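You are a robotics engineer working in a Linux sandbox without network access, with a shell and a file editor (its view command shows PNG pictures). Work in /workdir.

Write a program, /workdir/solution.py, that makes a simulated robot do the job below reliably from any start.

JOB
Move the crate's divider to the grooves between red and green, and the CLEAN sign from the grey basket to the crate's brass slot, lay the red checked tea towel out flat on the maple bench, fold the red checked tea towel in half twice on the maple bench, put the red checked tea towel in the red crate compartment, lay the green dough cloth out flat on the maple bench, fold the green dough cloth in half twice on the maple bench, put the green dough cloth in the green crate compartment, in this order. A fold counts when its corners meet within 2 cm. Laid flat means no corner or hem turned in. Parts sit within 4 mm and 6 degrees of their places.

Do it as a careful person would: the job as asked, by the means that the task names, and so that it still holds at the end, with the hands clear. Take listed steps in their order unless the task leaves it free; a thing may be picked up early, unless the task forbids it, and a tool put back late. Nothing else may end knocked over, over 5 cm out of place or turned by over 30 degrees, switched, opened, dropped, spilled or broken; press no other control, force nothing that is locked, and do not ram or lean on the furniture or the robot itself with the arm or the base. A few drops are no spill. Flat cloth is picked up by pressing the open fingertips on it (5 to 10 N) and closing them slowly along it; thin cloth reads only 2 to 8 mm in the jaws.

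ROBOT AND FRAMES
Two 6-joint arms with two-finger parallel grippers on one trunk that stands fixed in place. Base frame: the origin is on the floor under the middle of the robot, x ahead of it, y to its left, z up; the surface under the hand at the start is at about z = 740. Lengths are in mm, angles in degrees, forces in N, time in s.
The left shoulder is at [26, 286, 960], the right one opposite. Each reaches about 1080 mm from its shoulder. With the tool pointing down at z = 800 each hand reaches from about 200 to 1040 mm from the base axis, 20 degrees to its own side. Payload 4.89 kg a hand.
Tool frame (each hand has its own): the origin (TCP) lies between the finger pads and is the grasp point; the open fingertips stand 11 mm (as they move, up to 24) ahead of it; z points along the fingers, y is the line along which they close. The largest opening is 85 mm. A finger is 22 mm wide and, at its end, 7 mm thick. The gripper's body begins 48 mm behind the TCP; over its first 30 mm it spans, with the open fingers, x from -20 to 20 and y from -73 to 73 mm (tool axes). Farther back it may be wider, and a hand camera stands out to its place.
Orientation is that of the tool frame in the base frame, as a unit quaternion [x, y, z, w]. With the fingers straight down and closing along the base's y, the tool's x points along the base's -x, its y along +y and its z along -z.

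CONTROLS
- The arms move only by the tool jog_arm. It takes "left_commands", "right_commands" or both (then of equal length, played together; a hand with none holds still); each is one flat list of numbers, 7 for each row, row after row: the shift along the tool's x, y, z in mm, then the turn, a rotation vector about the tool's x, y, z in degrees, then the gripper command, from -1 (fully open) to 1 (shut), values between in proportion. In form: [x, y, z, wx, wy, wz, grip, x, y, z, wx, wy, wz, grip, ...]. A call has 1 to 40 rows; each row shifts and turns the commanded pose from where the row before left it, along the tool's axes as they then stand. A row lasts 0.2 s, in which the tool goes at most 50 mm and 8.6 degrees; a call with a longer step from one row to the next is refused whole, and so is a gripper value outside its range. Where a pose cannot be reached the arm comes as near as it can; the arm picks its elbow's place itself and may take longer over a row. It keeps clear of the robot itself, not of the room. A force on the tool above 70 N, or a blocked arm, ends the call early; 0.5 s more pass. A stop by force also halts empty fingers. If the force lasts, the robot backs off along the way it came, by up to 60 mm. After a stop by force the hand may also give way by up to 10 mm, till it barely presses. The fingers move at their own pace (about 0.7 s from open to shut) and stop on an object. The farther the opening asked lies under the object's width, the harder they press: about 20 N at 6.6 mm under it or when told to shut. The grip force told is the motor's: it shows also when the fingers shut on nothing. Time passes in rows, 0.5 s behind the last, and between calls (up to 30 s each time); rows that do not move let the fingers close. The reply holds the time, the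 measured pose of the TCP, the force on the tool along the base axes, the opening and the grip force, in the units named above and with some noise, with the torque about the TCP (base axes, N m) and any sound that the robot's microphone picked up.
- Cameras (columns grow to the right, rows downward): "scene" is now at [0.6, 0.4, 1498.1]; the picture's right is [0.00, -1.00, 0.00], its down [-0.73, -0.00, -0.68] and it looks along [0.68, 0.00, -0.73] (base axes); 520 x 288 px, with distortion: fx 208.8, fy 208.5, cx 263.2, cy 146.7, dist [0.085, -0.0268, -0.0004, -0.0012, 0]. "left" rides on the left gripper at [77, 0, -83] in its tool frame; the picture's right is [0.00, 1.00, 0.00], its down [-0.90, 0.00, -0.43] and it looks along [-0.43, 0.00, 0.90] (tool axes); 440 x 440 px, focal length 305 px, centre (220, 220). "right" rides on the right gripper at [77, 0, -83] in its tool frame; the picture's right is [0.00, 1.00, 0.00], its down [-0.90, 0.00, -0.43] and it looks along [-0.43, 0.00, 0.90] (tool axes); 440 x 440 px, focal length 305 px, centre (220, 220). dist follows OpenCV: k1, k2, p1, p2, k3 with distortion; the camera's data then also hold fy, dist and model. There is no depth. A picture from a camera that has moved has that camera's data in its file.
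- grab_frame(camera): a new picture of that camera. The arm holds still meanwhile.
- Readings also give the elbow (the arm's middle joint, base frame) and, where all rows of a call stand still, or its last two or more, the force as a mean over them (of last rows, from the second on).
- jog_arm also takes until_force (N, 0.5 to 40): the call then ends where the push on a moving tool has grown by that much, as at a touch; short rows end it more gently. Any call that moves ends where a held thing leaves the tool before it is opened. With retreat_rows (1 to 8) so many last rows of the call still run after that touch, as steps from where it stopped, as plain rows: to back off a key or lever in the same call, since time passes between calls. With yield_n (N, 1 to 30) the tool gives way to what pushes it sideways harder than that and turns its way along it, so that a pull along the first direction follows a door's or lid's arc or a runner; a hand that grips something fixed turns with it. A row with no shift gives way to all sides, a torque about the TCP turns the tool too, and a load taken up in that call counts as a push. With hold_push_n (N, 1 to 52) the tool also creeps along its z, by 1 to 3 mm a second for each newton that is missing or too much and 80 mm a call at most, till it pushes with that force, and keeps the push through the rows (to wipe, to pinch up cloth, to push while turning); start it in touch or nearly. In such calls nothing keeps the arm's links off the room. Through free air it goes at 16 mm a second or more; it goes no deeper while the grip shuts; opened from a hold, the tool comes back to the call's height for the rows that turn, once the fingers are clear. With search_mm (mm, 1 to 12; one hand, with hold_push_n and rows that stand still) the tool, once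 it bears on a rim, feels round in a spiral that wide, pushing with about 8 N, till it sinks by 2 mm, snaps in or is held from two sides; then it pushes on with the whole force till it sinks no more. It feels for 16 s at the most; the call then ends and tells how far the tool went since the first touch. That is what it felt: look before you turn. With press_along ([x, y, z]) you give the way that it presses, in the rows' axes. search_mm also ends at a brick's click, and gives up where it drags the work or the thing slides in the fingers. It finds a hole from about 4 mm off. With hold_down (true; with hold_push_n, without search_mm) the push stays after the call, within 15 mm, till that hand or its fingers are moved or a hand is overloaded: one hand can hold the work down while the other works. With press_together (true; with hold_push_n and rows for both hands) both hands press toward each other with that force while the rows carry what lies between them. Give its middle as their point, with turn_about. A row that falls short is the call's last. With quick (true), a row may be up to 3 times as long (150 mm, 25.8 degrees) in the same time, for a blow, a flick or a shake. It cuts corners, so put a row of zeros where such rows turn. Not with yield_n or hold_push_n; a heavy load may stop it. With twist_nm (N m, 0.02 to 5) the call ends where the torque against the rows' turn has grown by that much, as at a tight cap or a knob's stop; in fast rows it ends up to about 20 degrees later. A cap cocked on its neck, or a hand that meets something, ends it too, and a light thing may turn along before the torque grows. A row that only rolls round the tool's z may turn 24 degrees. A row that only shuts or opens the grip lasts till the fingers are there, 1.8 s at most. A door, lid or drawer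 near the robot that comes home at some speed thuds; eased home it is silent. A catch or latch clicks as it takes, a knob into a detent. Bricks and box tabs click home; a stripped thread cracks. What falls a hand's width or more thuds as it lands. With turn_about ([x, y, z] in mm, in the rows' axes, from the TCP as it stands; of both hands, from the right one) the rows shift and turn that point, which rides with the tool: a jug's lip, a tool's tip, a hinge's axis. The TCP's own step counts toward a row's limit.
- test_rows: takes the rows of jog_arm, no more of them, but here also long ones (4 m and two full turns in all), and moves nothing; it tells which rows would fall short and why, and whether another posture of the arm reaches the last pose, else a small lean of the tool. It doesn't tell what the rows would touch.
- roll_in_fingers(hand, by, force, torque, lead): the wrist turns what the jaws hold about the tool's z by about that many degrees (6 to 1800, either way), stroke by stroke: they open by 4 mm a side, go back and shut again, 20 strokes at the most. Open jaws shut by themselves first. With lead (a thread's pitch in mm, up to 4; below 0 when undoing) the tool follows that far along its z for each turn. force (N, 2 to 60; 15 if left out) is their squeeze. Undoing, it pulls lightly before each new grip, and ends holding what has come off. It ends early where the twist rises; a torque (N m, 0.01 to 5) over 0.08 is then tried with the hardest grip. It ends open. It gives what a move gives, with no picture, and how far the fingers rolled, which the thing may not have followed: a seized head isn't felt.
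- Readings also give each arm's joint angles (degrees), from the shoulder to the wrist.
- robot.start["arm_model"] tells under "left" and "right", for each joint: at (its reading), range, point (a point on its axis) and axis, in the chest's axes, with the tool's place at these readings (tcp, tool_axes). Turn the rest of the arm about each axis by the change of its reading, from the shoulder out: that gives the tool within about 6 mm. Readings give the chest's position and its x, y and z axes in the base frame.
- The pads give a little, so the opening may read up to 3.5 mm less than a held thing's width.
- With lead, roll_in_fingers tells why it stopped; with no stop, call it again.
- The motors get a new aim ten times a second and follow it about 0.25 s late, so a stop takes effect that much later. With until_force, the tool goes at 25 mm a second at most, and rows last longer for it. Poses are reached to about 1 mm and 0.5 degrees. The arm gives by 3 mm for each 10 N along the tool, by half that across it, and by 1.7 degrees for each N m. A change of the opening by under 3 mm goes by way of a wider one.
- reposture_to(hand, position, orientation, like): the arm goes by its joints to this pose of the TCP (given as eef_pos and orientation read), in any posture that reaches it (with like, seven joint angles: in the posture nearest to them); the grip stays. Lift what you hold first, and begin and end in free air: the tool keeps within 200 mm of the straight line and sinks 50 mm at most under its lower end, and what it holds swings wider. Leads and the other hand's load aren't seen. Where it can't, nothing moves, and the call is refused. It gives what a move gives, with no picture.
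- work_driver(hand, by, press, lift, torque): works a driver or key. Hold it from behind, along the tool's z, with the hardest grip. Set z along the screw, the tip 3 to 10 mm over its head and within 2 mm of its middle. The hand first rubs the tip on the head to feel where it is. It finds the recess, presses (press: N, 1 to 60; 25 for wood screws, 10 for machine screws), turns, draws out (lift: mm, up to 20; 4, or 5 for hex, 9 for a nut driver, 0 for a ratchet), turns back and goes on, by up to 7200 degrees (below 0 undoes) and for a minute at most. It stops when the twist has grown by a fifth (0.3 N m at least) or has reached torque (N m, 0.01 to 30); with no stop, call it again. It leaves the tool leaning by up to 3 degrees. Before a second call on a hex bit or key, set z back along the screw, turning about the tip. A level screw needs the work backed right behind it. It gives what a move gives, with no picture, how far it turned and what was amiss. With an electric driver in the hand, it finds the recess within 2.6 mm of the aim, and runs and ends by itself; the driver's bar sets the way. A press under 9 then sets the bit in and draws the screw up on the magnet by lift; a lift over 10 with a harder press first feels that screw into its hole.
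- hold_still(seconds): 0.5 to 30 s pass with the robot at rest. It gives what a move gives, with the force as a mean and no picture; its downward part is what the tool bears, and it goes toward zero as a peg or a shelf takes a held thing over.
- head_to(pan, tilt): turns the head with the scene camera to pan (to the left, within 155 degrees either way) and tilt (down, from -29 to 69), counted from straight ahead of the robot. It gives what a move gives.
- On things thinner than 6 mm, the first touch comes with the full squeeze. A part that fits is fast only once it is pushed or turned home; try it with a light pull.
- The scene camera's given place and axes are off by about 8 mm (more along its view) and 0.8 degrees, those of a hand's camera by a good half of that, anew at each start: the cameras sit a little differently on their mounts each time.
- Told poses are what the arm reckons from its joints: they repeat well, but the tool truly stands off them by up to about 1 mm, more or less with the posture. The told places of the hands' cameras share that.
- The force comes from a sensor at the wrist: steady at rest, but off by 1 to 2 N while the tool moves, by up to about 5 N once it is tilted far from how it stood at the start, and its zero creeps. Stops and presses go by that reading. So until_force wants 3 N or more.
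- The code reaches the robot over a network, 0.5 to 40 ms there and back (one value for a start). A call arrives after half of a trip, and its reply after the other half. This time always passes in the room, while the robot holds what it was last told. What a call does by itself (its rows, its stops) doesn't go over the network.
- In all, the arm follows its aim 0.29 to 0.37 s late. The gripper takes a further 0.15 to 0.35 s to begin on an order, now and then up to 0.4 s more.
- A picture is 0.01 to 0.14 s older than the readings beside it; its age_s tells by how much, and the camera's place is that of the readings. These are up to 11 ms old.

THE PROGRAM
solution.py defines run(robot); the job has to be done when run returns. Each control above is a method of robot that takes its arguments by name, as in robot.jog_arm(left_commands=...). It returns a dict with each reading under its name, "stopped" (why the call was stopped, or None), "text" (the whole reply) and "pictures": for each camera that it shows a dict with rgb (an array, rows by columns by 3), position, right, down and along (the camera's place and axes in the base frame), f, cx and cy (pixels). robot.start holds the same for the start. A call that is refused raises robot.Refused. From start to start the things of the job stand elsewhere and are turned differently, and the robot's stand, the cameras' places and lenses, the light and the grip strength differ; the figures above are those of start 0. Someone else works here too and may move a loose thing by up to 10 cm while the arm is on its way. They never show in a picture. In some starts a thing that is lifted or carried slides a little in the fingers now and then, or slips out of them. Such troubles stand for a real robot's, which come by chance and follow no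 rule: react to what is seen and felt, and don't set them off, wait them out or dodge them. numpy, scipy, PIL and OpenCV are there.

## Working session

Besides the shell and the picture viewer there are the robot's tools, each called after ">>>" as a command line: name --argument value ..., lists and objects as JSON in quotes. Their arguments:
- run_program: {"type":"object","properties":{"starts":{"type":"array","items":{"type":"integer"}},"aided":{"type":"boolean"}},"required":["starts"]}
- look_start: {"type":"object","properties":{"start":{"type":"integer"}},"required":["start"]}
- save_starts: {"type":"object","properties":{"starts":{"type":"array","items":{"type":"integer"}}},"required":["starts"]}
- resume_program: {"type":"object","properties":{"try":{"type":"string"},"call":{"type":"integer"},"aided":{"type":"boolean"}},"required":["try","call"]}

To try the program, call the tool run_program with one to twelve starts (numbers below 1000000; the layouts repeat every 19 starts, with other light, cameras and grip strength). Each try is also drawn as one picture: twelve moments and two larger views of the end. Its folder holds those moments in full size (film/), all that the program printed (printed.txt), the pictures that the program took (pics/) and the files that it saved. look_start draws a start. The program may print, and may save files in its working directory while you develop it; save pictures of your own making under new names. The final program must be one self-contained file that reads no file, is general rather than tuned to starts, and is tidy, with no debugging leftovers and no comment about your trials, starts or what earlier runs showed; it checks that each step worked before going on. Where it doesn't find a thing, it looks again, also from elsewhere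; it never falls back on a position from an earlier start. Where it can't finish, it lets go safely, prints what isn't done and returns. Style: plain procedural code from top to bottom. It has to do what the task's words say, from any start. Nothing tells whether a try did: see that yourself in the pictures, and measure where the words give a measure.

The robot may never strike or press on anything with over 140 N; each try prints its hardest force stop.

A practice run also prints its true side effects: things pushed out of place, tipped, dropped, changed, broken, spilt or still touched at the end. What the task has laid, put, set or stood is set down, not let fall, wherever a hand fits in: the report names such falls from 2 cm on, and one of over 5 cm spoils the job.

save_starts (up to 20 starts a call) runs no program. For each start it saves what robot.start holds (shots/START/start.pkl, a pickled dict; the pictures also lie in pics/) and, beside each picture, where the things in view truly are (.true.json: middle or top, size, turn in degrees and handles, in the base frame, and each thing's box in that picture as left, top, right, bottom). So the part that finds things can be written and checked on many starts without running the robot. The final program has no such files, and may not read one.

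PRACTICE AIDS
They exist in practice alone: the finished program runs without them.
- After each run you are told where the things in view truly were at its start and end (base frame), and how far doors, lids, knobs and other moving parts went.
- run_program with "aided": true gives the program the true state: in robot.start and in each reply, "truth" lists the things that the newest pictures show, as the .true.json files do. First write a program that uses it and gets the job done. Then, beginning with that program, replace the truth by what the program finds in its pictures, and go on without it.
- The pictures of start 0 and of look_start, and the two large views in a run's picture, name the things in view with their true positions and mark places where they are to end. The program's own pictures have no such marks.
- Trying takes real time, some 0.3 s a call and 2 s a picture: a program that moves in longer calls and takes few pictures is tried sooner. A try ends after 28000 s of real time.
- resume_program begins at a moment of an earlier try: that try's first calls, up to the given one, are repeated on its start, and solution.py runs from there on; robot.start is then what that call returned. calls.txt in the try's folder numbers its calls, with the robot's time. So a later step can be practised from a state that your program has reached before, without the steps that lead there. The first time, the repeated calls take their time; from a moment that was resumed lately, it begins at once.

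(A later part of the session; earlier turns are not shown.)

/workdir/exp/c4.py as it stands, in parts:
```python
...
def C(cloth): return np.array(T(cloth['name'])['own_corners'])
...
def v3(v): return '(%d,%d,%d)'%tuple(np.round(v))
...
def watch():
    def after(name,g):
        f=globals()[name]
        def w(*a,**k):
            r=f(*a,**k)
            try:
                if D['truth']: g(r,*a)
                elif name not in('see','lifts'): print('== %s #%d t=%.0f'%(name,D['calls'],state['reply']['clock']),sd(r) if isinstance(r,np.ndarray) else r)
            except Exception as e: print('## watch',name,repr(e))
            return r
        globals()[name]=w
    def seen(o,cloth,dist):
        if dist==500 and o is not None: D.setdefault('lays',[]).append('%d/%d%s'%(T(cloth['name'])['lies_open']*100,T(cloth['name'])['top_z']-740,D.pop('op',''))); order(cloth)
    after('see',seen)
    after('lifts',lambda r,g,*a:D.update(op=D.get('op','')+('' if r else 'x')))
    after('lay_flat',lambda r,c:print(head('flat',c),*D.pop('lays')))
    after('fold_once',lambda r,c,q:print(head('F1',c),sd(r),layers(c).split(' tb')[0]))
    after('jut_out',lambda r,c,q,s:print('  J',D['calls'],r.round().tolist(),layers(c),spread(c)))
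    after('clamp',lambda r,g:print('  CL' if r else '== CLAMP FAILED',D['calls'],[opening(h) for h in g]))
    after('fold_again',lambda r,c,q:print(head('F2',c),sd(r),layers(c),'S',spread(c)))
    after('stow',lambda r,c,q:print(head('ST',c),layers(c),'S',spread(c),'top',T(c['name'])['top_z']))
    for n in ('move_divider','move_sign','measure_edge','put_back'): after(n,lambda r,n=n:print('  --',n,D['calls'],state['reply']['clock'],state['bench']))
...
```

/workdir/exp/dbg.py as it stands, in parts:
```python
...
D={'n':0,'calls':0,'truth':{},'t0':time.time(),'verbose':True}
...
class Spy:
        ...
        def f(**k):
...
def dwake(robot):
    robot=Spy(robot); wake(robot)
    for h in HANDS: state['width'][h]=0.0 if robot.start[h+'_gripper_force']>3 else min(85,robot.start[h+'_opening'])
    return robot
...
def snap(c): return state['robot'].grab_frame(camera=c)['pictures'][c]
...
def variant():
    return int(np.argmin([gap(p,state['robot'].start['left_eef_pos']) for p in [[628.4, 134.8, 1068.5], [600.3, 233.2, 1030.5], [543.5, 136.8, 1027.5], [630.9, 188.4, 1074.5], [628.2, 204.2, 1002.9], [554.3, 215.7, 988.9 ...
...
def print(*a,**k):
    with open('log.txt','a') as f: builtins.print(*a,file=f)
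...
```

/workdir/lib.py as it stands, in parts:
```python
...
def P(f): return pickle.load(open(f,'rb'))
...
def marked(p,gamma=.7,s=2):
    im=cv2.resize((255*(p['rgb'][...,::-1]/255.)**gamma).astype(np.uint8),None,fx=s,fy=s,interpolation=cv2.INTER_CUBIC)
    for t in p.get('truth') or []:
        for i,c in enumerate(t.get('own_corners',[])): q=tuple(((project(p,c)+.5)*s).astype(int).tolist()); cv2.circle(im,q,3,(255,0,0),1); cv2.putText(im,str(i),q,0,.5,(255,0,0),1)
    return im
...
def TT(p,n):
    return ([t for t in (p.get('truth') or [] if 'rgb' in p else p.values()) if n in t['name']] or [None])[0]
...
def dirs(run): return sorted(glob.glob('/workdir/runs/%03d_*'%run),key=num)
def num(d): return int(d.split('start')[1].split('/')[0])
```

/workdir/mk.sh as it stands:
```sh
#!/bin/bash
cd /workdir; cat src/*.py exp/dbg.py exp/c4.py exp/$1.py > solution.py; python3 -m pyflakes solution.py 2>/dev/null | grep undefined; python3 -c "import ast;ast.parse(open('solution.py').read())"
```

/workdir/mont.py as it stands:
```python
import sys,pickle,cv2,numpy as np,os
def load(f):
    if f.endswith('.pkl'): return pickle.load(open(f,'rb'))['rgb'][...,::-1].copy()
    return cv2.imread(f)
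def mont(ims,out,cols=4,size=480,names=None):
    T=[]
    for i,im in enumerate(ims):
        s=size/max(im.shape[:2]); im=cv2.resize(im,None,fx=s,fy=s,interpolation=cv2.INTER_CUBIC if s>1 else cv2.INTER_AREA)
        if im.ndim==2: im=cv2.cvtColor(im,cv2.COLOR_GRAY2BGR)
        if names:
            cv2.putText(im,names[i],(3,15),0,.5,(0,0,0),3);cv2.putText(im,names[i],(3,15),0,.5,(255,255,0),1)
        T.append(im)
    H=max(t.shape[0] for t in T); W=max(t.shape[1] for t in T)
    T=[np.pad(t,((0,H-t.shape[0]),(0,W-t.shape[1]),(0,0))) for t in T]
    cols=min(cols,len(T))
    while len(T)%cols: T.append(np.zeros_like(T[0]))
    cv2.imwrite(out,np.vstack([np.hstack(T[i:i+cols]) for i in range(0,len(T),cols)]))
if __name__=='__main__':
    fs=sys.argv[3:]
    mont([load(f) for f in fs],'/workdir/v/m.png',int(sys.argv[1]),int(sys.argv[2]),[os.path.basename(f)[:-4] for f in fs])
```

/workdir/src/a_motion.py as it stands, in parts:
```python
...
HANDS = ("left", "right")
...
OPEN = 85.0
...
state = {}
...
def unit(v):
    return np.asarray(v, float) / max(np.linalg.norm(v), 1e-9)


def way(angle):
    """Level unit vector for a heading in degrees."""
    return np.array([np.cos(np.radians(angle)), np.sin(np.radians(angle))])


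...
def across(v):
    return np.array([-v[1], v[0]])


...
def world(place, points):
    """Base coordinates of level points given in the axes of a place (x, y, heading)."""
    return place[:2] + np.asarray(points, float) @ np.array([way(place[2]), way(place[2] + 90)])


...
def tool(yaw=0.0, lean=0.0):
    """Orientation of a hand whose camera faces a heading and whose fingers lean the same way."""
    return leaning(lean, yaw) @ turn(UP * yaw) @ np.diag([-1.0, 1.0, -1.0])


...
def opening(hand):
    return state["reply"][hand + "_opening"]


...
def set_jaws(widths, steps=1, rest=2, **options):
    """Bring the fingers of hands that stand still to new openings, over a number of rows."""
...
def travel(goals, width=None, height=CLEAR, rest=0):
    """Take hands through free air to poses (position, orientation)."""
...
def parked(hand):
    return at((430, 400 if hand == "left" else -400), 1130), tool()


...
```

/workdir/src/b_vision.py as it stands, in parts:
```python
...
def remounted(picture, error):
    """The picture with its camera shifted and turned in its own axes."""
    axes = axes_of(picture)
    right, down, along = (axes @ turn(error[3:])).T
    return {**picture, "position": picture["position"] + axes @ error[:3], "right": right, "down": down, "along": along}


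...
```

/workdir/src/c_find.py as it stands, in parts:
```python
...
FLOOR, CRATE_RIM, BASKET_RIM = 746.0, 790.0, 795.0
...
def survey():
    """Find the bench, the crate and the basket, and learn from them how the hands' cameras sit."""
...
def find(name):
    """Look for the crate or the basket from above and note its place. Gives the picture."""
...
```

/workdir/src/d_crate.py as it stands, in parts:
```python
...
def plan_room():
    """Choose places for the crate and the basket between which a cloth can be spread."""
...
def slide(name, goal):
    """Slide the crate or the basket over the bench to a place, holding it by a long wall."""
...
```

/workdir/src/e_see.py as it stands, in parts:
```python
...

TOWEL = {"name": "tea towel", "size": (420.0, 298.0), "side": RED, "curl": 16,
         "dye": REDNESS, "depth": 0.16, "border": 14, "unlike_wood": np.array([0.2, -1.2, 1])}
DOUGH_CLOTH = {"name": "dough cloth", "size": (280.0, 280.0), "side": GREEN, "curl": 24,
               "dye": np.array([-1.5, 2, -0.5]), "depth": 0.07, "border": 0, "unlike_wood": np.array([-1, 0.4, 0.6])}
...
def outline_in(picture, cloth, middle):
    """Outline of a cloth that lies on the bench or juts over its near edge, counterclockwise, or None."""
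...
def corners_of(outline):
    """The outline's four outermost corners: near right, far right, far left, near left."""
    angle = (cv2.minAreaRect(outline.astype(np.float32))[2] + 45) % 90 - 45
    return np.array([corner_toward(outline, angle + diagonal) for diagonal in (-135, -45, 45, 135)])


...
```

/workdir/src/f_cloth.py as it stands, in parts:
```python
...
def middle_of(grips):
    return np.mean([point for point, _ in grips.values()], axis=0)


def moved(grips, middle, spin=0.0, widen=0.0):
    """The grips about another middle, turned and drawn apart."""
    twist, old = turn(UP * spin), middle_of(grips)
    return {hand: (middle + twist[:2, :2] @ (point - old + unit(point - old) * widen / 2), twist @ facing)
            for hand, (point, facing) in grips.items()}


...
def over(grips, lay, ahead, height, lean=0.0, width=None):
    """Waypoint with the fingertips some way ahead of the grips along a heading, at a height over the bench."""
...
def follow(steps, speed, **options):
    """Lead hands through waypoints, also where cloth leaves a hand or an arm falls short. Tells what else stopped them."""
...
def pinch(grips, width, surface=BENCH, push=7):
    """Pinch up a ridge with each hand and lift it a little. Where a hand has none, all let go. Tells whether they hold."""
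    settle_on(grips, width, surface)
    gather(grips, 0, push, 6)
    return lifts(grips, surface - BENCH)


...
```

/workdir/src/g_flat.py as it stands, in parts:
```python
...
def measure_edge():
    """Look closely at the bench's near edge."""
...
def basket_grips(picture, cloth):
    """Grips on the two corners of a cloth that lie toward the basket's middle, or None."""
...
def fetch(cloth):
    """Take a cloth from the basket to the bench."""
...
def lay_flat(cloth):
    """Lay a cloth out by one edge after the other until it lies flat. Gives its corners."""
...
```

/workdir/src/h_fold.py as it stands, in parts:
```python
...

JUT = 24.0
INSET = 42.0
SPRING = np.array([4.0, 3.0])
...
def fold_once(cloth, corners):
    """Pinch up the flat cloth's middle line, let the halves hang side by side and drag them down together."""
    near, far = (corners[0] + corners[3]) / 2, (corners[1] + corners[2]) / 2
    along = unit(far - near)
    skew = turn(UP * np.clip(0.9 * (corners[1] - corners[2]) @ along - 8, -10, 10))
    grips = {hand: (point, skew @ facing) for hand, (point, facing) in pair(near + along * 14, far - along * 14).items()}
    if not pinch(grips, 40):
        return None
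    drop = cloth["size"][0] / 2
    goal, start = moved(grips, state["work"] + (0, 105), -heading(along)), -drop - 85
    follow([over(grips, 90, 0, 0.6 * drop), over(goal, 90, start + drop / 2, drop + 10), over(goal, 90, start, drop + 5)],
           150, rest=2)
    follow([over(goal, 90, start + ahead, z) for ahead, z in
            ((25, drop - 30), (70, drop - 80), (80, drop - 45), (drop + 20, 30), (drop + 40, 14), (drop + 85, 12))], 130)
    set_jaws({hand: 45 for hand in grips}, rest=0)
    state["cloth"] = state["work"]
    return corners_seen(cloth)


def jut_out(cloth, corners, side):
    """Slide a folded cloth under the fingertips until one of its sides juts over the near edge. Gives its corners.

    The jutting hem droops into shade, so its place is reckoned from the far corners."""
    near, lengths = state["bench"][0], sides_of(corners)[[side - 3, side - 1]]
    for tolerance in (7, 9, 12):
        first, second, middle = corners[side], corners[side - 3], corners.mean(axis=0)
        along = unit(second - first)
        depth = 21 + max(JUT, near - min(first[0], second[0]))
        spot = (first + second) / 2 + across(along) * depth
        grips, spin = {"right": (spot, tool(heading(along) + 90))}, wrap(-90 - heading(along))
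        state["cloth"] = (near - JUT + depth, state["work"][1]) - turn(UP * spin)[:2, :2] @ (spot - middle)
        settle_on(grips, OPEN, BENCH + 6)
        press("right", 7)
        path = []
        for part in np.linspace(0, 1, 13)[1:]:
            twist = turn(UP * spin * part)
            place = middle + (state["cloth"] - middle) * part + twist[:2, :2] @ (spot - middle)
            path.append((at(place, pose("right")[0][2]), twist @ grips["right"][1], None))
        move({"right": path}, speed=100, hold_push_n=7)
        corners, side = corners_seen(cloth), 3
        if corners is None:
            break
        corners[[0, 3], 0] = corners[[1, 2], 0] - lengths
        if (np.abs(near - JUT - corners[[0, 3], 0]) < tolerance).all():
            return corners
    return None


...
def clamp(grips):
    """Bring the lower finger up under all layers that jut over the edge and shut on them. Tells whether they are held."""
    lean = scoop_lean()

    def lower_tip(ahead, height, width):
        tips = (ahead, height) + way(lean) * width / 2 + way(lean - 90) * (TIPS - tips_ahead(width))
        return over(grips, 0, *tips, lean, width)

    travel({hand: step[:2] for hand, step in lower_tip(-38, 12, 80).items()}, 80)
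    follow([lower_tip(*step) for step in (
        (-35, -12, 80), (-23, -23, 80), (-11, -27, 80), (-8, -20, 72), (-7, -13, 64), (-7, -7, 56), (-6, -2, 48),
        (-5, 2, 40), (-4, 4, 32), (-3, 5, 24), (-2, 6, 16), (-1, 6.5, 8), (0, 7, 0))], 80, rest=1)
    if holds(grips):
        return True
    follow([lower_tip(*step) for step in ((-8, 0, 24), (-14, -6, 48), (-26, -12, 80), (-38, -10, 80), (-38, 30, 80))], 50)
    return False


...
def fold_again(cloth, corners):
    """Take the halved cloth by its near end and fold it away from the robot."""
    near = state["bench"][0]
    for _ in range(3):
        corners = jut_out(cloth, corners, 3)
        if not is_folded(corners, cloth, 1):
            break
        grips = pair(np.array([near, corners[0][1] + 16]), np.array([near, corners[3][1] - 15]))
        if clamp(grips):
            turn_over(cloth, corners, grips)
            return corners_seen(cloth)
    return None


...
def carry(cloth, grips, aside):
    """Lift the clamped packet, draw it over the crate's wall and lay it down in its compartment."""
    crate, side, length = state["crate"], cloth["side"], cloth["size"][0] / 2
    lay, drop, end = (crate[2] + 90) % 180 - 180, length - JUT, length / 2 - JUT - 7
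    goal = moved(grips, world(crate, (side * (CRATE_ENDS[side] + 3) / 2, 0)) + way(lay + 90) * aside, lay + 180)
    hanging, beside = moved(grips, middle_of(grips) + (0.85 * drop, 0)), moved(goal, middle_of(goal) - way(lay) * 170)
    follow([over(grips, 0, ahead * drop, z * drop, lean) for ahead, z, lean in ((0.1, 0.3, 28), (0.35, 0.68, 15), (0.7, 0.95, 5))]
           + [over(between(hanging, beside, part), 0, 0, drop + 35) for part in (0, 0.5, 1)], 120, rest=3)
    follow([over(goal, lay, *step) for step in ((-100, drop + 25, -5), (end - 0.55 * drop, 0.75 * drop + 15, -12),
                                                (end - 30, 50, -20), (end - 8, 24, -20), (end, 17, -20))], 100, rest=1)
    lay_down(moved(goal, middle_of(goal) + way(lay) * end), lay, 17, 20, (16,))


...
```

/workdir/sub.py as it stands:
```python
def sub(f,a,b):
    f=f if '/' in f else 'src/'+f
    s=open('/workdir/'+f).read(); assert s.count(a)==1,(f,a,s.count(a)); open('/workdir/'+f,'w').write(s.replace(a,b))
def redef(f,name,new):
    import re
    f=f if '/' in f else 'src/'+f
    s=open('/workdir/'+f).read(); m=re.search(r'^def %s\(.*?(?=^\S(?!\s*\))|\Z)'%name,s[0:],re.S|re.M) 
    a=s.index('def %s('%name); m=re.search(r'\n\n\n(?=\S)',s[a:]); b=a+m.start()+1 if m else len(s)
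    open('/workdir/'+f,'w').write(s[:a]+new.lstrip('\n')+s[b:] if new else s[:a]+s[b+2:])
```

View /workdir/v/m.png

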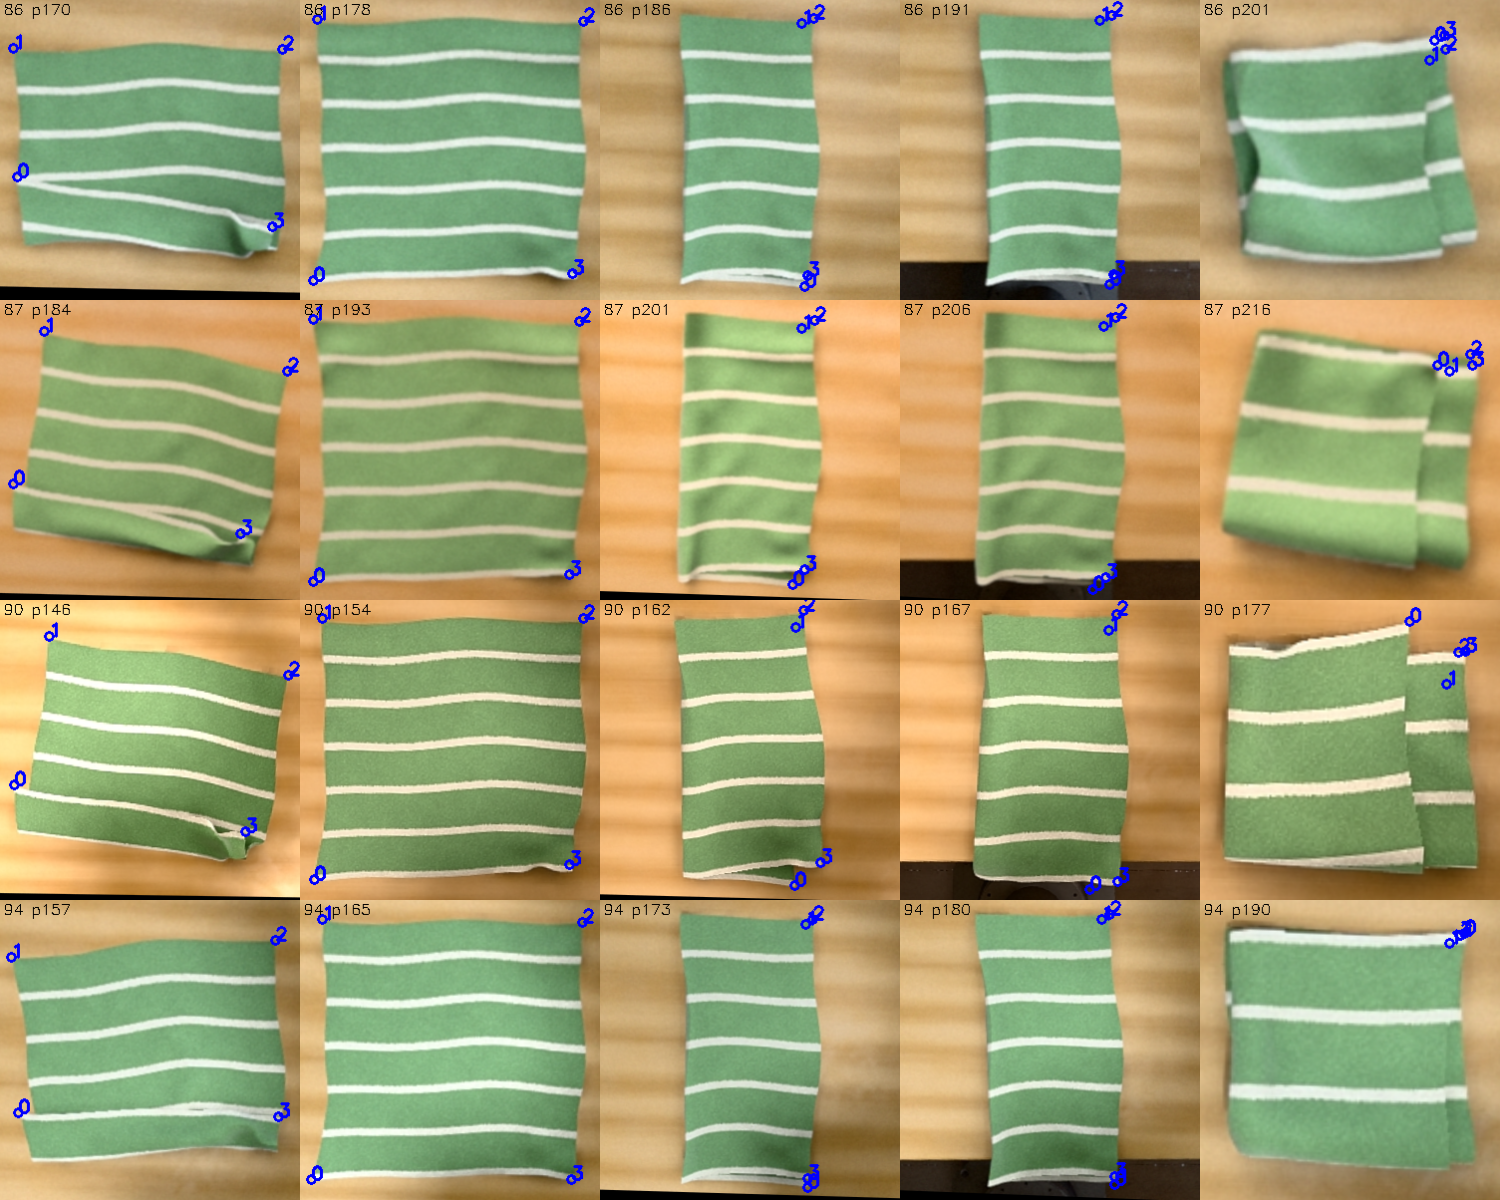

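```bash
cd /workdir && cat f1.py; python3 f1.py 45 50 51 54 2>&1 | cut -c1-150 | sort -k3,3 | head -90
```

```text
exec(open('/workdir/lib.py').read())
import re
for run in map(int,sys.argv[1:]):
  for d in dirs(run):
    for l in open(d+'/log.txt'):
        m=re.match(r'== F1 (\w+) #(\d+)',l)
        if not m: continue
        fs=[f for f in sorted(glob.glob(d+'/p*right.pkl')) if int(f[-13:-10])<=int(m[2])]
        n={'tea':'towel','dou':'dough'}[m[1]]
        ts=[TT(q,n) for q in map(P,fs[-4:])]
        c0=np.array([t for t in ts if t and t['lies_open']>.9][-1]['own_corners']); c=np.array(ts[-1]['own_corners'])
        i=np.argsort(c0[:,0]); nn=sorted(i[:2],key=lambda k:c0[k,1]); f=sorted(i[2:],key=lambda k:c0[k,1]); o=[f[0],f[1],nn[1],nn[0]]
        a=c0[o]; b=c[o]; u=unit((a[0]+a[1]-a[2]-a[3])[:2])
        print(run,num(d),m[1],'pred far %.0f near %.0f'%((a[1]-a[0])[:2]@u,(a[2]-a[3])[:2]@u),'z',(a[:,2]-740).round().astype(int),'| far',(b[1]-b[0]).round(),'near',(b[2]-b[3]).round())
45 39 dou pred far -9 near -24 z [ 1  1  1 26] | far [-3. 10. -1.] near [-12.  -1. -20.]
45 40 dou pred far -3 near -9 z [1 1 5 1] | far [-2.  7. -1.] near [-7.  0. -1.]
45 45 dou pred far -12 near -19 z [ 1  2  1 14] | far [-5. 10. -1.] near [-13.   0. -13.]
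45 53 dou pred far -6 near -10 z [1 7 1 9] | far [-2.  5. -1.] near [-8.  1. -9.]
45 54 dou pred far -10 near -19 z [ 1  1  1 12] | far [-3. 11. -1.] near [-12.   1. -13.]
50 60 dou pred far -9 near -16 z [1 1 4 8] | far [-19.   7.   0.] near [-22.  16.  -3.]
50 61 dou pred far -19 near -27 z [1 1 1 4] | far [-4. 12. -1.] near [-15.  -9.  -4.]
50 62 dou pred far -7 near -18 z [ 1  1  1 11] | far [-3. 10. -1.] near [-14.   1. -14.]
50 69 dou pred far -6 near -13 z [1 1 1 4] | far [-1.  9. -1.] near [-5.  4. -2.]
50 75 dou pred far -14 near -11 z [1 3 1 7] | far [-9. 11. -1.] near [-9.  6. -4.]
51 41 dou pred far -9 near -13 z [ 1  1  1 14] | far [-6. 13. -1.] near [-13.   4. -18.]
51 42 dou pred far -7 near -14 z [ 1  1  1 13] | far [-6. 12. -1.] near [-12.   4. -12.]
51 48 dou pred far -7 near -12 z [ 1  2  3 14] | far [-7.  9. -1.] near [-13.   8. -12.]
51 49 dou pred far -7 near -19 z [ 1  1  1 17] | far [-5.  8. -1.] near [-15.   7. -13.]
51 51 dou pred far -18 near -26 z [ 1  3  1 12] | far [-6. 12. -1.] near [-16.  -6. -11.]
51 52 dou pred far -6 near -8 z [ 1  1  1 12] | far [-6. 10. -1.] near [ -9.   9. -16.]
51 55 dou pred far -17 near -29 z [ 1  1  1 10] | far [-4. 12.  0.] near [-21. -15.  -9.]
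54 102 dou pred far -12 near -17 z [1 1 2 7] | far [-4. 11. -1.] near [-10.  -2.  -6.]
54 86 dou pred far -6 near -16 z [ 1  1  2 19] | far [-5. 13. -1.] near [-11.   4.  -8.]
54 87 dou pred far -3 near -12 z [1 7 1 5] | far [-8. 14. -1.] near [-17.  13.  -7.]
54 88 dou pred far -13 near -33 z [ 1  1  4 25] | far [-5. 10. -1.] near [-20.  -4. -23.]
54 89 dou pred far -8 near -14 z [1 2 3 8] | far [-4. 13.  0.] near [-7.  4. -6.]
54 90 dou pred far -12 near -28 z [ 1  2  2 22] | far [-18.   8.   0.] near [-25.  28.  -5.]
54 92 dou pred far -6 near -11 z [1 1 1 9] | far [-4. 12. -1.] near [ -8.   4. -10.]
54 94 dou pred far -8 near -12 z [1 2 3 5] | far [-5.  8. -1.] near [-10.   0.  -1.]
45 39 tea pred far 0 near 0 z [2 1 1 1] | far [ 4.  4. -3.] near [ 0. 10.  0.]
45 40 tea pred far 3 near 1 z [3 1 1 1] | far [ 3.  6. -4.] near [-1. 10.  2.]
45 44 tea pred far 17 near 12 z [1 1 2 1] | far [11. -3. -2.] near [ 2.  9. -2.]
45 45 tea pred far 3 near 4 z [3 1 1 3] | far [ 5.  1. -4.] near [ 0.  8. -2.]
45 53 tea pred far 2 near 4 z [2 1 1 8] | far [ 5.  3. -3.] near [ 3.  7. -3.]
45 54 tea pred far -3 near 1 z [2 1 1 1] | far [ 4.  1. -3.] near [ 2.  6. -2.]
50 60 tea pred far 2 near -2 z [3 1 1 6] | far [-5. -2. -3.] near [-8.  5.  6.]
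50 61 tea pred far -1 near -3 z [2 1 2 8] | far [-4.  0. -2.] near [-12.   6.  -9.]
50 62 tea pred far 1 near -1 z [2 1 1 1] | far [-3.  0. -2.] near [-9.  7. -5.]
50 65 tea pred far -2 near -3 z [2 1 1 1] | far [-3.  0. -2.] near [-11.   3.   5.]
50 65 tea pred far 14 near 18 z [3 1 1 3] | far [ 5. -2. -3.] near [ 6.  5. -4.]
50 66 tea pred far -1 near 0 z [3 1 1 1] | far [-3. -4. -4.] near [-3.  2. -1.]
50 69 tea pred far 2 near 2 z [1 1 1 1] | far [-1. -1. -2.] near [-5.  5.  1.]
50 75 tea pred far 4 near 4 z [2 1 1 1] | far [-3.  0. -3.] near [-7.  4.  1.]
51 41 tea pred far -1 near 2 z [3 1 2 1] | far [ 1.  4. -3.] near [-4.  8.  2.]
51 42 tea pred far -0 near -0 z [2 1 1 1] | far [ 0.  4. -3.] near [-3.  7. -2.]
51 48 tea pred far -11 near 0 z [ 3 11  1  1] | far [-2.  4. -3.] near [-1.  9. -1.]
51 49 tea pred far 0 near 9 z [2 1 1 7] | far [-3. -2. -3.] near [-2.  8. -3.]
51 49 tea pred far 16 near 16 z [4 1 1 8] | far [ -9. 408.  -3.] near [-10. 418.  -7.]
51 51 tea pred far 0 near -1 z [2 1 1 1] | far [ 0.  0. -3.] near [-7.  4.  0.]
51 51 tea pred far 11 near 6 z [5 1 1 1] | far [-15. 406.  -4.] near [-21. 414.   0.]
51 52 tea pred far -2 near 6 z [2 3 1 1] | far [-2. -1. -2.] near [-6. 16. -1.]
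51 55 tea pred far 11 near 7 z [7 1 1 2] | far [ 2. -5. -9.] near [-7. 14. -3.]
51 63 tea pred far 2 near 7 z [2 1 9 1] | far [ 1.  5. -1.] near [-2.  6. -5.]
51 63 tea pred far 6 near 15 z [ 4  5 12  1] | far [-2. -5. -8.] near [ -3.   7. -13.]
54 100 tea pred far 29 near 17 z [1 1 2 1] | far [ 15. 405.   0.] near [  2. 421.   1.]
54 100 tea pred far 33 near 16 z [1 1 1 1] | far [17. -8. -2.] near [-5.  5. -2.]
54 101 tea pred far 2 near 12 z [4 1 2 2] | far [ -2. 421.  -3.] near [  8. 416.   0.]
54 101 tea pred far 4 near 13 z [4 1 2 1] | far [ 0. -2. -6.] near [-3.  7. -1.]
54 101 tea pred far 5 near 13 z [4 1 1 1] | far [ -6. 420.  -3.] near [  2. 417.   0.]
54 102 tea pred far -3 near -2 z [5 1 1 1] | far [-2.  5. -5.] near [-2.  9. -3.]
54 85 tea pred far 10 near 6 z [ 4  1  1 14] | far [  2. 412.  -3.] near [ -2. 414. -13.]
54 85 tea pred far 10 near 9 z [4 1 1 6] | far [ 1. -5. -5.] near [-4.  5. -8.]
54 86 tea pred far 3 near -0 z [3 1 2 9] | far [-1.  0. -4.] near [-7.  4. -8.]
54 87 tea pred far 29 near 8 z [ 1  1  1 11] | far [ 18. -18.  -2.] near [-9.  2. -7.]
54 88 tea pred far -2 near -0 z [2 1 1 8] | far [-1.  0. -3.] near [ -5.   1. -14.]
54 89 tea pred far -1 near -0 z [2 1 1 1] | far [-2.  0. -3.] near [-5.  5.  0.]
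54 90 tea pred far 8 near 8 z [ 2  1 14  1] | far [ 0.  1. -3.] near [-3.  5.  0.]
54 92 tea pred far 8 near 8 z [2 1 1 1] | far [ 5.  0. -5.] near [ 0.  2. -1.]
54 93 tea pred far 6 near 6 z [3 1 1 1] | far [ -3. 415.  -2.] near [ -3. 420.   0.]
54 93 tea pred far 7 near 8 z [2 1 1 1] | far [ -2. 420.  -1.] near [ -1. 414.   0.]
54 93 tea pred far 8 near 4 z [3 2 1 1] | far [ -2. 415.  -1.] near [ -6. 419.   0.]
54 94 tea pred far -0 near -3 z [2 1 2 4] | far [-2.  0. -3.] near [-13.   3.  -3.]
```

```bash
cd /workdir && cat > f1b.py <<'E'
exec(open('/workdir/lib.py').read())
import re
R=[]
for run in map(int,sys.argv[1:]):
  for d in dirs(run):
    for l in open(d+'/log.txt'):
        m=re.match(r'== F1 (\w+) #(\d+)',l)
        if not m or 'False' in l: continue
        fs=[f for f in sorted(glob.glob(d+'/p*right.pkl')) if int(f[-13:-10])<=int(m[2])]
        n={'tea':'towel','dou':'dough'}[m[1]]; cl=TOWEL if n=='towel' else DOUGH_CLOTH
        ps=list(map(P,fs[-4:])); p=[q for q in ps if TT(q,n) and TT(q,n)['lies_open']>.9][-1]
        c0=np.array(TT(p,n)['own_corners']); c=np.array(TT(ps[-1],n)['own_corners'])
        i=np.argsort(c0[:,0]); nn=sorted(i[:2],key=lambda k:c0[k,1]); f=sorted(i[2:],key=lambda k:c0[k,1]); o=[f[0],f[1],nn[1],nn[0]]
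        a=c0[o]; b=c[o]
        state.update(p['state']); p=remounted(p,state['mounts']['right']); ol=outline_in(p,cl,state['cloth']); q=corners_of(ol)
        al=unit(q[1]+q[2]-q[0]-q[3]); v=across(al); out=[]
        for (r,l_,tr,tl,s) in ((1,2,0,1,-1),(0,3,3,2,1)):
            mid=(q[r]+q[l_])/2; dep=(ol-mid)@al*s; w=(ol-mid)@v
            band=(dep>0)&(dep<45)
            out+=[(mid-(a[tr]+a[tl])[:2]/2)@v,(q[l_]-q[r])@v,(w[band].max()+w[band].min())/2,np.ptp(w[band]),(b[tl]-b[tr])[1]]
        print(run,num(d),m[1],'far e%+.1f w%.0f band%+.1f/%.0f off%+.0f | near e%+.1f w%.0f band%+.1f/%.0f off%+.0f'%tuple(out))
E
python3 f1b.py 50 51 54 | sort -k3,3 -s
```

```text
50 60 dou far e+1.0 w279 band-0.6/279 off+7 | near e-0.7 w274 band+0.1/274 off+16
50 61 dou far e+0.5 w276 band+0.1/277 off+12 | near e-5.6 w271 band-2.8/275 off-9
50 62 dou far e+0.9 w276 band+0.1/277 off+10 | near e-1.6 w277 band+0.2/277 off+1
50 69 dou far e+1.1 w279 band-0.2/279 off+9 | near e+0.7 w276 band-0.6/274 off+4
50 75 dou far e+0.9 w279 band-0.3/279 off+11 | near e-1.3 w274 band+0.1/274 off+6
51 41 dou far e+3.0 w276 band-0.3/276 off+13 | near e-0.7 w277 band+0.1/278 off+4
51 42 dou far e+0.0 w276 band-0.2/276 off+12 | near e-3.2 w279 band+0.2/279 off+4
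51 48 dou far e-0.9 w276 band-0.4/277 off+9 | near e-2.6 w280 band-0.6/279 off+8
51 49 dou far e+0.8 w279 band-0.1/279 off+8 | near e-1.1 w279 band-1.1/278 off+7
51 51 dou far e+2.2 w275 band-0.3/277 off+12 | near e-6.4 w277 band-1.9/279 off-6
51 52 dou far e+0.5 w279 band-0.1/279 off+10 | near e-1.1 w276 band+0.0/276 off+9
51 55 dou far e+0.0 w274 band-0.3/274 off+12 | near e-10.0 w280 band-2.0/279 off-15
54 86 dou far e+1.7 w279 band-0.1/279 off+13 | near e-2.1 w277 band-0.6/276 off+4
54 87 dou far e+0.5 w279 band-0.1/279 off+14 | near e-3.0 w276 band+0.0/276 off+13
54 88 dou far e-0.1 w276 band+0.0/278 off+10 | near e-4.6 w275 band-1.7/277 off-4
54 89 dou far e+0.2 w277 band-0.5/278 off+13 | near e-0.8 w274 band-0.6/273 off+4
54 90 dou far e+1.7 w276 band-0.6/276 off+8 | near e-1.2 w274 band-0.6/274 off+28
54 92 dou far e+1.9 w279 band-0.2/279 off+12 | near e+0.2 w274 band-0.9/274 off+4
54 94 dou far e-0.0 w276 band-0.1/278 off+8 | near e-3.2 w280 band+0.2/280 off+0
54 102 dou far e+1.0 w276 band-0.7/276 off+11 | near e-1.4 w273 band-0.4/272 off-2
50 60 tea far e-1.0 w420 band-0.1/420 off-2 | near e+1.0 w417 band+0.1/417 off+5
50 61 tea far e-0.4 w420 band-0.8/422 off+0 | near e-0.5 w416 band-0.0/416 off+6
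50 62 tea far e-1.4 w417 band-0.9/419 off+0 | near e+0.4 w414 band+0.0/414 off+7
50 65 tea far e-2.0 w419 band-0.3/419 off+0 | near e-1.3 w419 band+0.1/419 off+3
50 65 tea far e-1.5 w418 band+0.0/420 off-2 | near e-1.8 w408 band-1.6/410 off+5
50 66 tea far e-3.7 w413 band-0.0/413 off-4 | near e-2.8 w419 band+0.0/422 off+2
50 69 tea far e-0.6 w419 band-0.2/419 off-1 | near e+1.5 w419 band+0.1/419 off+5
50 75 tea far e+0.1 w419 band-0.8/420 off+0 | near e+0.8 w419 band-0.7/420 off+4
51 41 tea far e+0.8 w419 band-0.9/420 off+4 | near e+2.7 w419 band-0.6/420 off+8
51 42 tea far e-2.3 w418 band+0.7/420 off+4 | near e-1.1 w417 band+0.0/417 off+7
51 48 tea far e-1.2 w416 band-1.0/418 off+4 | near e-1.6 w417 band-0.6/419 off+9
51 49 tea far e+0.9 w417 band-1.0/420 off-2 | near e+1.2 w420 band-0.8/421 off+8
51 51 tea far e-0.4 w419 band-0.3/422 off+0 | near e+1.1 w414 band-1.4/417 off+4
51 52 tea far e+0.2 w421 band-0.8/423 off-1 | near e+1.3 w420 band+0.0/420 off+16
51 55 tea far e-3.7 w420 band-0.3/422 off-5 | near e-0.4 w415 band-1.1/417 off+14
51 63 tea far e-2.5 w419 band-0.7/420 off+5 | near e+0.6 w418 band-0.0/419 off+6
51 63 tea far e-3.0 w416 band-1.6/419 off-5 | near e+1.1 w413 band-1.4/415 off+7
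54 85 tea far e-1.6 w414 band-0.1/416 off-5 | near e-0.5 w420 band-0.2/420 off+5
54 86 tea far e-0.8 w420 band-0.5/422 off+0 | near e-1.2 w420 band-0.3/420 off+4
54 87 tea far e-9.1 w422 band+0.1/422 off-18 | near e+0.3 w417 band-0.2/417 off+2
54 88 tea far e-1.0 w417 band-0.7/422 off+0 | near e-2.0 w417 band-0.1/417 off+1
54 89 tea far e-1.1 w419 band-0.8/420 off+0 | near e+0.6 w416 band-0.8/417 off+5
54 90 tea far e-0.2 w418 band-0.6/420 off+1 | near e+3.5 w414 band-0.2/414 off+5
54 92 tea far e+0.2 w418 band+0.4/421 off+0 | near e+0.6 w414 band-0.3/414 off+2
54 94 tea far e-1.5 w419 band-1.2/422 off+0 | near e-1.3 w417 band+0.0/417 off+3
54 100 tea far e-8.9 w420 band+0.3/420 off-8 | near e+0.8 w420 band-0.3/420 off+5
54 101 tea far e-2.0 w420 band+0.1/420 off-2 | near e+2.5 w417 band-0.9/419 off+7
54 102 tea far e-0.1 w413 band-0.8/414 off+5 | near e-0.6 w421 band-0.8/423 off+9
```

```bash
cd /workdir && cat > f2b.py <<'E'
exec(open('/workdir/lib.py').read())
import re
name=sys.argv[1]
for run in map(int,sys.argv[2:]):
  for d in dirs(run):
    for l in open(d+'/log.txt'):
        m=re.match(r'== F2 (\w+) #(\d+)',l)
        if not m or 'False' in l or m[1]!=name[:3]: continue
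        fs=[f for f in sorted(glob.glob(d+'/p*right.pkl')) if int(f[-13:-10])<=int(m[2])]
        ps=list(map(P,fs[-6:])); k=[i for i,q in enumerate(ps) if 'turn_over' in q['who']][-1]; j=[i for i,q in enumerate(ps[:k]) if 'see' in q['who']][-1]
        cs=[np.array(TT(ps[i],name)['own_corners']) for i in (j,k-1,k,-1)]
        c=cs[0]; i=np.argsort(c[:,0]); o=sorted(i[2:],key=lambda k:c[k,2])+sorted(i[:2],key=lambda k:-c[k,2])
        if name=='dough': o=[1,2,3,0]
        org=np.array([*c[o[1],:2],740]); v=lambda x:'(%d,%d,%d)'%tuple(np.round(x)); v2=lambda x:'(%d,%d)'%tuple(np.round(x[:2]))
        near=ps[j]['state']['bench'][0]
        def tl(i,cc):
            q,R=ps[i]['poses']['right']; return ''.join(v((x-q-R[:,2]*24)@R) for x in cc[o[2:]])
        print(num(d),'jut',''.join(v(x-(near,org[1],740)) for x in c[o[2:]]),'tool',tl(k-1,cs[1]),tl(k,cs[2]),'i1@10',v2(cs[2][o[1]]-org),'end',''.join(v(x-org) for x in cs[3][o]))
E
python3 f2b.py dough 51 54; python3 f2b.py tea 54
```

```text
41 jut (-14,1,19)(-26,5,-4) tool (10,-1,-25)(2,0,-28) (10,0,-24)(2,1,-30) i1@10 (-11,2) end (-10,13,1)(-4,3,3)(-6,6,5)(-6,7,7)
42 jut (-11,-6,13)(-23,-3,-5) tool (5,0,-21)(2,0,-22) (5,-1,-20)(1,0,-23) i1@10 (-13,6) end (-24,15,1)(-18,3,3)(1,14,1)(2,19,3)
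48 jut (-15,-4,13)(-26,3,-6) tool (4,-1,-25)(-2,0,-25) (4,0,-24)(-2,0,-27) i1@10 (-11,7) end (-24,11,1)(-15,2,3)(22,22,1)(20,29,4)
49 jut (-10,-3,14)(-24,4,-6) tool (3,0,-21)(-1,1,-24) (3,0,-19)(-1,0,-25) i1@10 (-10,4) end (-10,10,1)(-7,3,3)(-9,13,4)(-8,15,10)
51 jut (-9,-3,13)(-22,-11,-9) tool (6,0,-20)(7,1,-28) (6,0,-19)(6,1,-29) i1@10 (-11,10) end (-11,19,1)(-7,9,3)(-15,14,9)(-13,6,11)
52 jut (-12,0,16)(-21,10,-5) tool (9,-1,-22)(-3,0,-21) (9,-1,-19)(-4,0,-21) i1@10 (-6,-2) end (-5,8,1)(1,-3,3)(-6,1,4)(-8,8,6)
55 jut (-6,11,12)(-22,-3,-7) tool (-1,0,-13)(10,0,-27) (-2,-1,-12)(9,0,-28) i1@10 (-9,3) end (-8,11,1)(-6,1,2)(-14,15,9)(-10,-2,13)
86 jut (-13,-2,10)(-24,2,-2) tool (11,0,-21)(3,1,-25) (10,0,-19)(3,1,-25) i1@10 (-9,10) end (4,18,1)(11,8,2)(20,9,1)(17,15,16)
87 jut (-17,10,7)(-30,24,-13) tool (5,0,-21)(-9,0,-3) (3,1,-21)(-9,0,-4) i1@10 (-4,-1) end (-10,13,1)(1,-1,2)(-6,-2,11)(-6,21,25)
88 jut (-2,-1,25)(-20,-5,-6) tool (15,-1,-22)(12,0,-24) (15,0,-21)(12,0,-25) i1@10 (-10,3) end (2,12,1)(5,2,2)(-4,-3,5)(-4,-4,8)
89 jut (-16,-8,7)(-23,-4,-7) tool (7,0,-24)(1,1,-24) (7,0,-22)(1,1,-24) i1@10 (-11,11) end (-11,20,1)(-7,8,1)(1,9,1)(2,14,6)
90 jut (-19,-1,7)(-27,28,-29) tool (7,0,-23)(-28,48,24) (8,0,-22)(-37,36,45) i1@10 (-9,11) end (-31,17,1)(-11,9,1)(-10,5,2)(9,40,2)
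92 jut (-15,-9,11)(-23,-5,-5) tool (9,0,-23)(3,0,-25) (9,0,-22)(2,0,-27) i1@10 (-12,10) end (-14,22,1)(-8,11,2)(-9,8,5)(-11,13,7)
94 jut (-16,-6,1)(-24,-6,-7) tool (8,0,-23)(7,1,-26) (9,0,-20)(7,0,-27) i1@10 (-9,4) end (-2,11,1)(3,4,3)(3,5,4)(4,2,6)
102 jut (-17,-1,8)(-24,-3,-8) tool (6,-1,-24)(6,0,-27) (6,0,-23)(5,1,-28) i1@10 (-9,3) end (-6,11,1)(-3,1,2)(-4,2,4)(-4,-2,9)
85 jut (-20,0,6)(-22,5,-6) tool (12,0,-25)(7,1,-23) (12,0,-23)(6,1,-24) i1@10 (-3,0) end (5,-4,1)(6,0,2)(5,-5,3)(1,-1,9)
86 jut (-17,8,7)(-22,12,-6) tool (12,-1,-24)(8,1,-25) (11,0,-22)(7,1,-26) i1@10 (2,2) end (10,3,1)(11,4,4)(8,2,5)(3,7,8)
87 jut (-10,-11,13)(-19,-9,7) tool (14,0,-17)(10,0,-23) (15,-1,-17)(11,1,-24) i1@10 (-4,-1) end (22,-17,1)(7,2,2)(14,-22,1)(14,-21,10)
88 jut (-16,15,16)(-21,16,-3) tool (10,-1,-25)(6,1,-23) (9,-1,-24)(5,1,-25) i1@10 (0,2) end (2,3,1)(3,3,3)(3,4,4)(-4,7,8)
89 jut (-20,11,2)(-15,5,2) tool (7,1,-22)(13,0,-20) (6,1,-24)(12,0,-18) i1@10 (-1,1) end (3,2,1)(6,2,3)(0,7,7)(5,2,5)
90 jut (-17,10,-4)(-18,16,-6) tool (12,-1,-22)(9,0,-20) (13,-1,-21)(10,0,-22) i1@10 (3,4) end (5,5,1)(6,4,4)(6,1,8)(5,10,14)
92 jut (-20,12,-2)(-19,14,-5) tool (16,-1,-25)(10,0,-22) (15,-1,-23)(10,0,-23) i1@10 (-1,4) end (19,7,1)(16,6,4)(18,2,6)(10,6,7)
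94 jut (-18,14,3)(-23,18,-17) tool (14,0,-21)(5,1,-3) (13,0,-20)(4,1,-3) i1@10 (-10,-8) end (1,-7,1)(2,-8,5)(7,-9,10)(-7,3,29)
100 jut (-23,-1,-4)(-24,4,-11) tool (26,-2,-28)(21,1,-25) (26,-4,-26)(20,1,-26) i1@10 (9,0) end (41,-6,1)(27,8,2)(38,-23,1)(33,-17,10)
101 jut (-23,18,4)(-21,11,4) tool (4,1,-28)(10,0,-30) (4,0,-29)(11,0,-28) i1@10 (2,2) end (12,1,1)(13,3,4)(12,6,10)(21,1,5)
102 jut (-19,4,4)(-20,12,-2) tool (13,-1,-23)(4,0,-21) (14,1,-23)(5,1,-22) i1@10 (-3,7) end (-6,10,1)(-4,5,3)(0,5,3)(-4,14,7)
```

```bash
cd /workdir && diff old/src_051/h_fold.py src/h_fold.py; python3 - <<'E'
exec(open('/workdir/lib.py').read())
ims=[]
for s in (86,89,88,102):
    ps=[P(f) for f in sorted(glob.glob('runs/054_start%d/p*.pkl'%s))]
    ps=[p for p in ps if 'turn_over' in p['who']][-2:]
    ims+=[marked(p,.8,1) for p in ps[::-1]]
mont(ims,'v/m.png',4,350)
E
```

```text
6a7
> SPRING = np.array([4.0, 3.0])
93,94c94,95
< def lay_down(grips, lay, height, lean):
<     """Open leaning fingers a little and draw them off the clamped hem, so that it tips over flat."""
---
> def lay_down(grips, lay, height, lean, widths):
>     """Open leaning fingers by stages and draw them off the clamped hem, so that it tips over flat."""
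96c97,98
<     follow([over(grips, lay, step * back[0], height + step * back[1], -lean, 16) for step in (1, 3, 5, 7)]
---
>     follow([over(grips, lay, *(back * (2 * index + 1) + (0, height)), -lean, width)
>             for index, width in enumerate(np.repeat(widths, 4))]
106c108
<         right, left = (targets[hand] + (grips[hand][0] - corners[near]) * (-1, 1) - (cloth["short"], 0)
---
>         right, left = (targets[hand] + (grips[hand][0] - corners[near]) * (-1, 1) - SPRING
120c122
<     lay_down(aim(), 0, 11, 45)
---
>     lay_down(aim(), 0, 11, 45, (16, 32))
150c152
<     lay_down(moved(goal, middle_of(goal) + way(lay) * end), lay, 17, 20)
---
>     lay_down(moved(goal, middle_of(goal) + way(lay) * end), lay, 17, 20, (16,))
```

View /workdir/v/m.png

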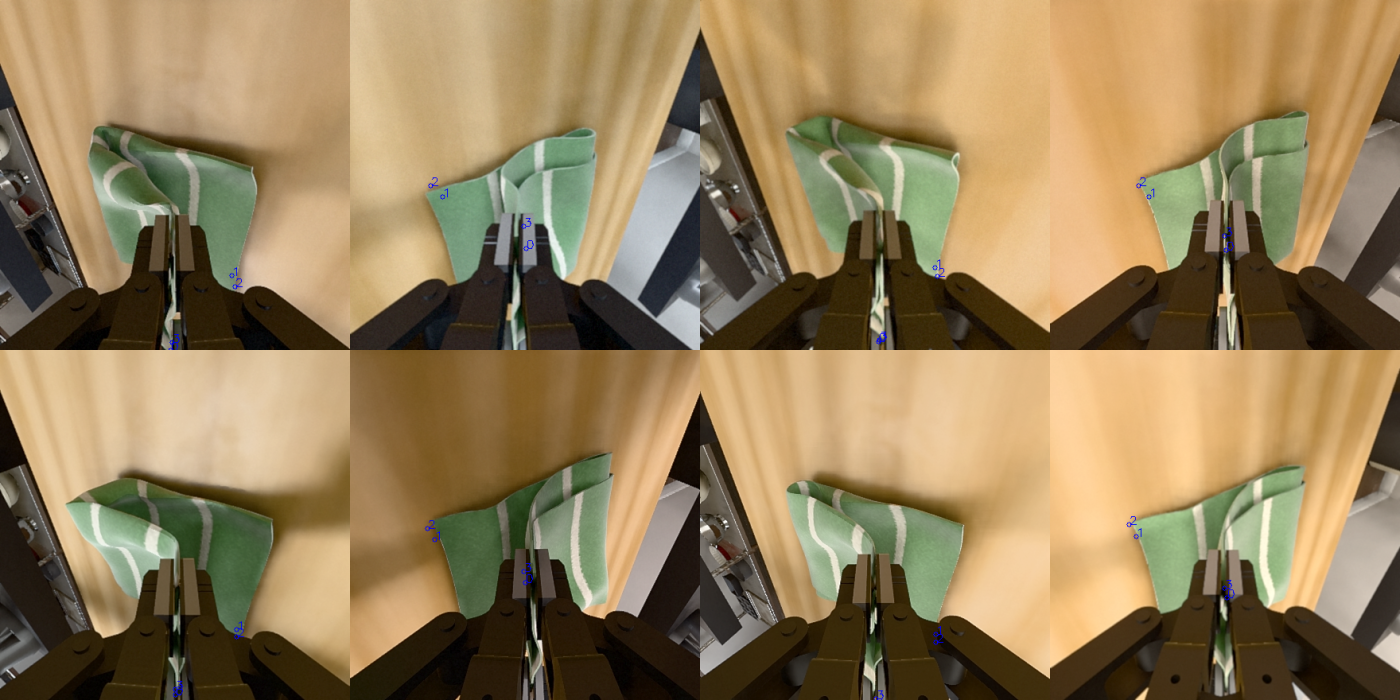

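```bash
cd /workdir && python3 - <<'E'
from sub import *
f='h_fold.py'
sub(f,'JUT = 24.0\n','FOLD_JUT, STOW_JUT = 20.0, 24.0\n')
sub(f,'def jut_out(cloth, corners, side):','def jut_out(cloth, corners, side, jut):')
sub(f,'depth = 21 + max(JUT,','depth = 21 + max(jut,')
sub(f,'(near - JUT + depth,','(near - jut + depth,')
sub(f,'np.abs(near - JUT - corners','np.abs(near - jut - corners')
sub(f,'for tolerance in (7, 9, 12):','for tolerance in (6, 8, 11):')
sub(f,'jut_out(cloth, corners, 3)','jut_out(cloth, corners, 3, FOLD_JUT)')
sub(f,'jut_out(cloth, corners, side)','jut_out(cloth, corners, side, STOW_JUT)')
sub(f,'length - JUT, length / 2 - JUT - 7','length - STOW_JUT, length / 2 - STOW_JUT - 7')
sub(f,'''lower_tip(-38, 12, 80).items()}, 80)''','''lower_tip(-40, 12, OPEN).items()}, OPEN)''')
sub(f,'''(-35, -12, 80), (-23, -23, 80), (-11, -27, 80), (-8, -20, 72), (-7, -13, 64), (-7, -7, 56), (-6, -2, 48),''','''(-36, -14, OPEN), (-23, -26, OPEN), (-10, -30, OPEN), (-9, -22, 76), (-8, -14, 66), (-7, -7, 56), (-6, -2, 48),''')
sub(f,'''    along = unit(far - near)
    skew''','''    along = unit(far - near)
    near, far = near - across(along) * cloth["roll"], far - across(along) * cloth["roll"]
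    skew''')
sub('e_see.py','"curl": 16,','"curl": 16, "roll": 1.5,')
sub('e_see.py','"curl": 24,','"curl": 24, "roll": 3.5,')
sub('exp/c4.py',"lambda r,c,q,s:print('  J'","lambda r,c,q,s,j:print('  J'")
E
cat > exp/e31.py <<'E'
def dump_towel():
    travel({"right": parked("right")}, OPEN)
    g=basket_grips(find('basket'),TOWEL); g={'right':g.get('right') or (world(state['basket'],(-70,60)),tool(90))}
    travel({'left':parked('left')})
    for _ in range(3):
        if pinch(g,42,FLOOR+3): break
    k=moved(g,state['crate'][:2]+(0,-20))
    follow([over(g,0,0,200),over(moved(g,middle_of(g)-(0,150)),0,0,480),over(k,0,0,480),over(k,0,0,330),over(k,0,0,150)],240); set_jaws({'right':60},rest=0)
def cs(tag,cloth):
    snap('right'); c=C(cloth); o=[1,2,3,0] if cloth is DOUGH_CLOTH else [state['order'][i] for i in (1,0,3,2)]
    if tag=='a12': D['org']=np.array([*c[o[1],:2],740])
    print('==   ',tag,''.join(v3(x-D['org']) for x in c[o]),[opening(h) for h in HANDS])
@guarded
def run(robot):
    robot=dwake(robot); D['verbose']=False; watch(); v=variant(); cl=DOUGH_CLOTH
    rel,cl['roll'],iron=v%3,(3,6)[v//3%2],v//6; print('== VAR rel',rel,'roll',cl['roll'],'iron',iron)
    survey(); plan_room(); slide('crate',state['aside']['crate']); measure_edge()
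    travel({"right": parked("right")}, OPEN); slide('basket',state['aside']['basket']); dump_towel()
    ga=gather
    def g2(hands,width,push,pace,drags=None):
        if drags and not iron and sys._getframe(2).f_code.co_name=='fetch': return set_jaws({h:50 for h in hands},rest=0)
        return ga(hands,width,push,pace,drags)
    globals()['gather']=g2
    def ld(grips,lay,height,lean,widths):
        cs('a12',cl); back=way(90-lean)
        def off(g):
            for k,w in enumerate(widths):
                follow([over(g,lay,*(back*(2*i+1)+(0,height)),-lean,w) for i in range(4*k,4*k+4)],70); cs('w%d'%w,cl)
            follow([over(g,lay,lean*.8,height+22,-lean),over(g,lay,lean*1.2,height+80,-lean)],70); cs('off',cl)
        if rel==0: off(grips)
        elif rel==1: off({'left':grips['left']}); off({'right':grips['right']})
        else:
            follow([over(grips,lay,0,height,-15)],70); cs('up ',cl)
            follow([over(grips,lay,w/2*.97,height+w*.1,-15,w) for w in np.linspace(6,48,8)],70,rest=1); cs('opn',cl)
            follow([over(grips,lay,28,80,-15)],100); cs('off',cl)
    globals()['lay_down']=ld
    fetch(cl); c=fold_once(cl,lay_flat(cl))
    if c is not None: fold_again(cl,c)
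E
./mk.sh e31
```

```text
(no output)
```

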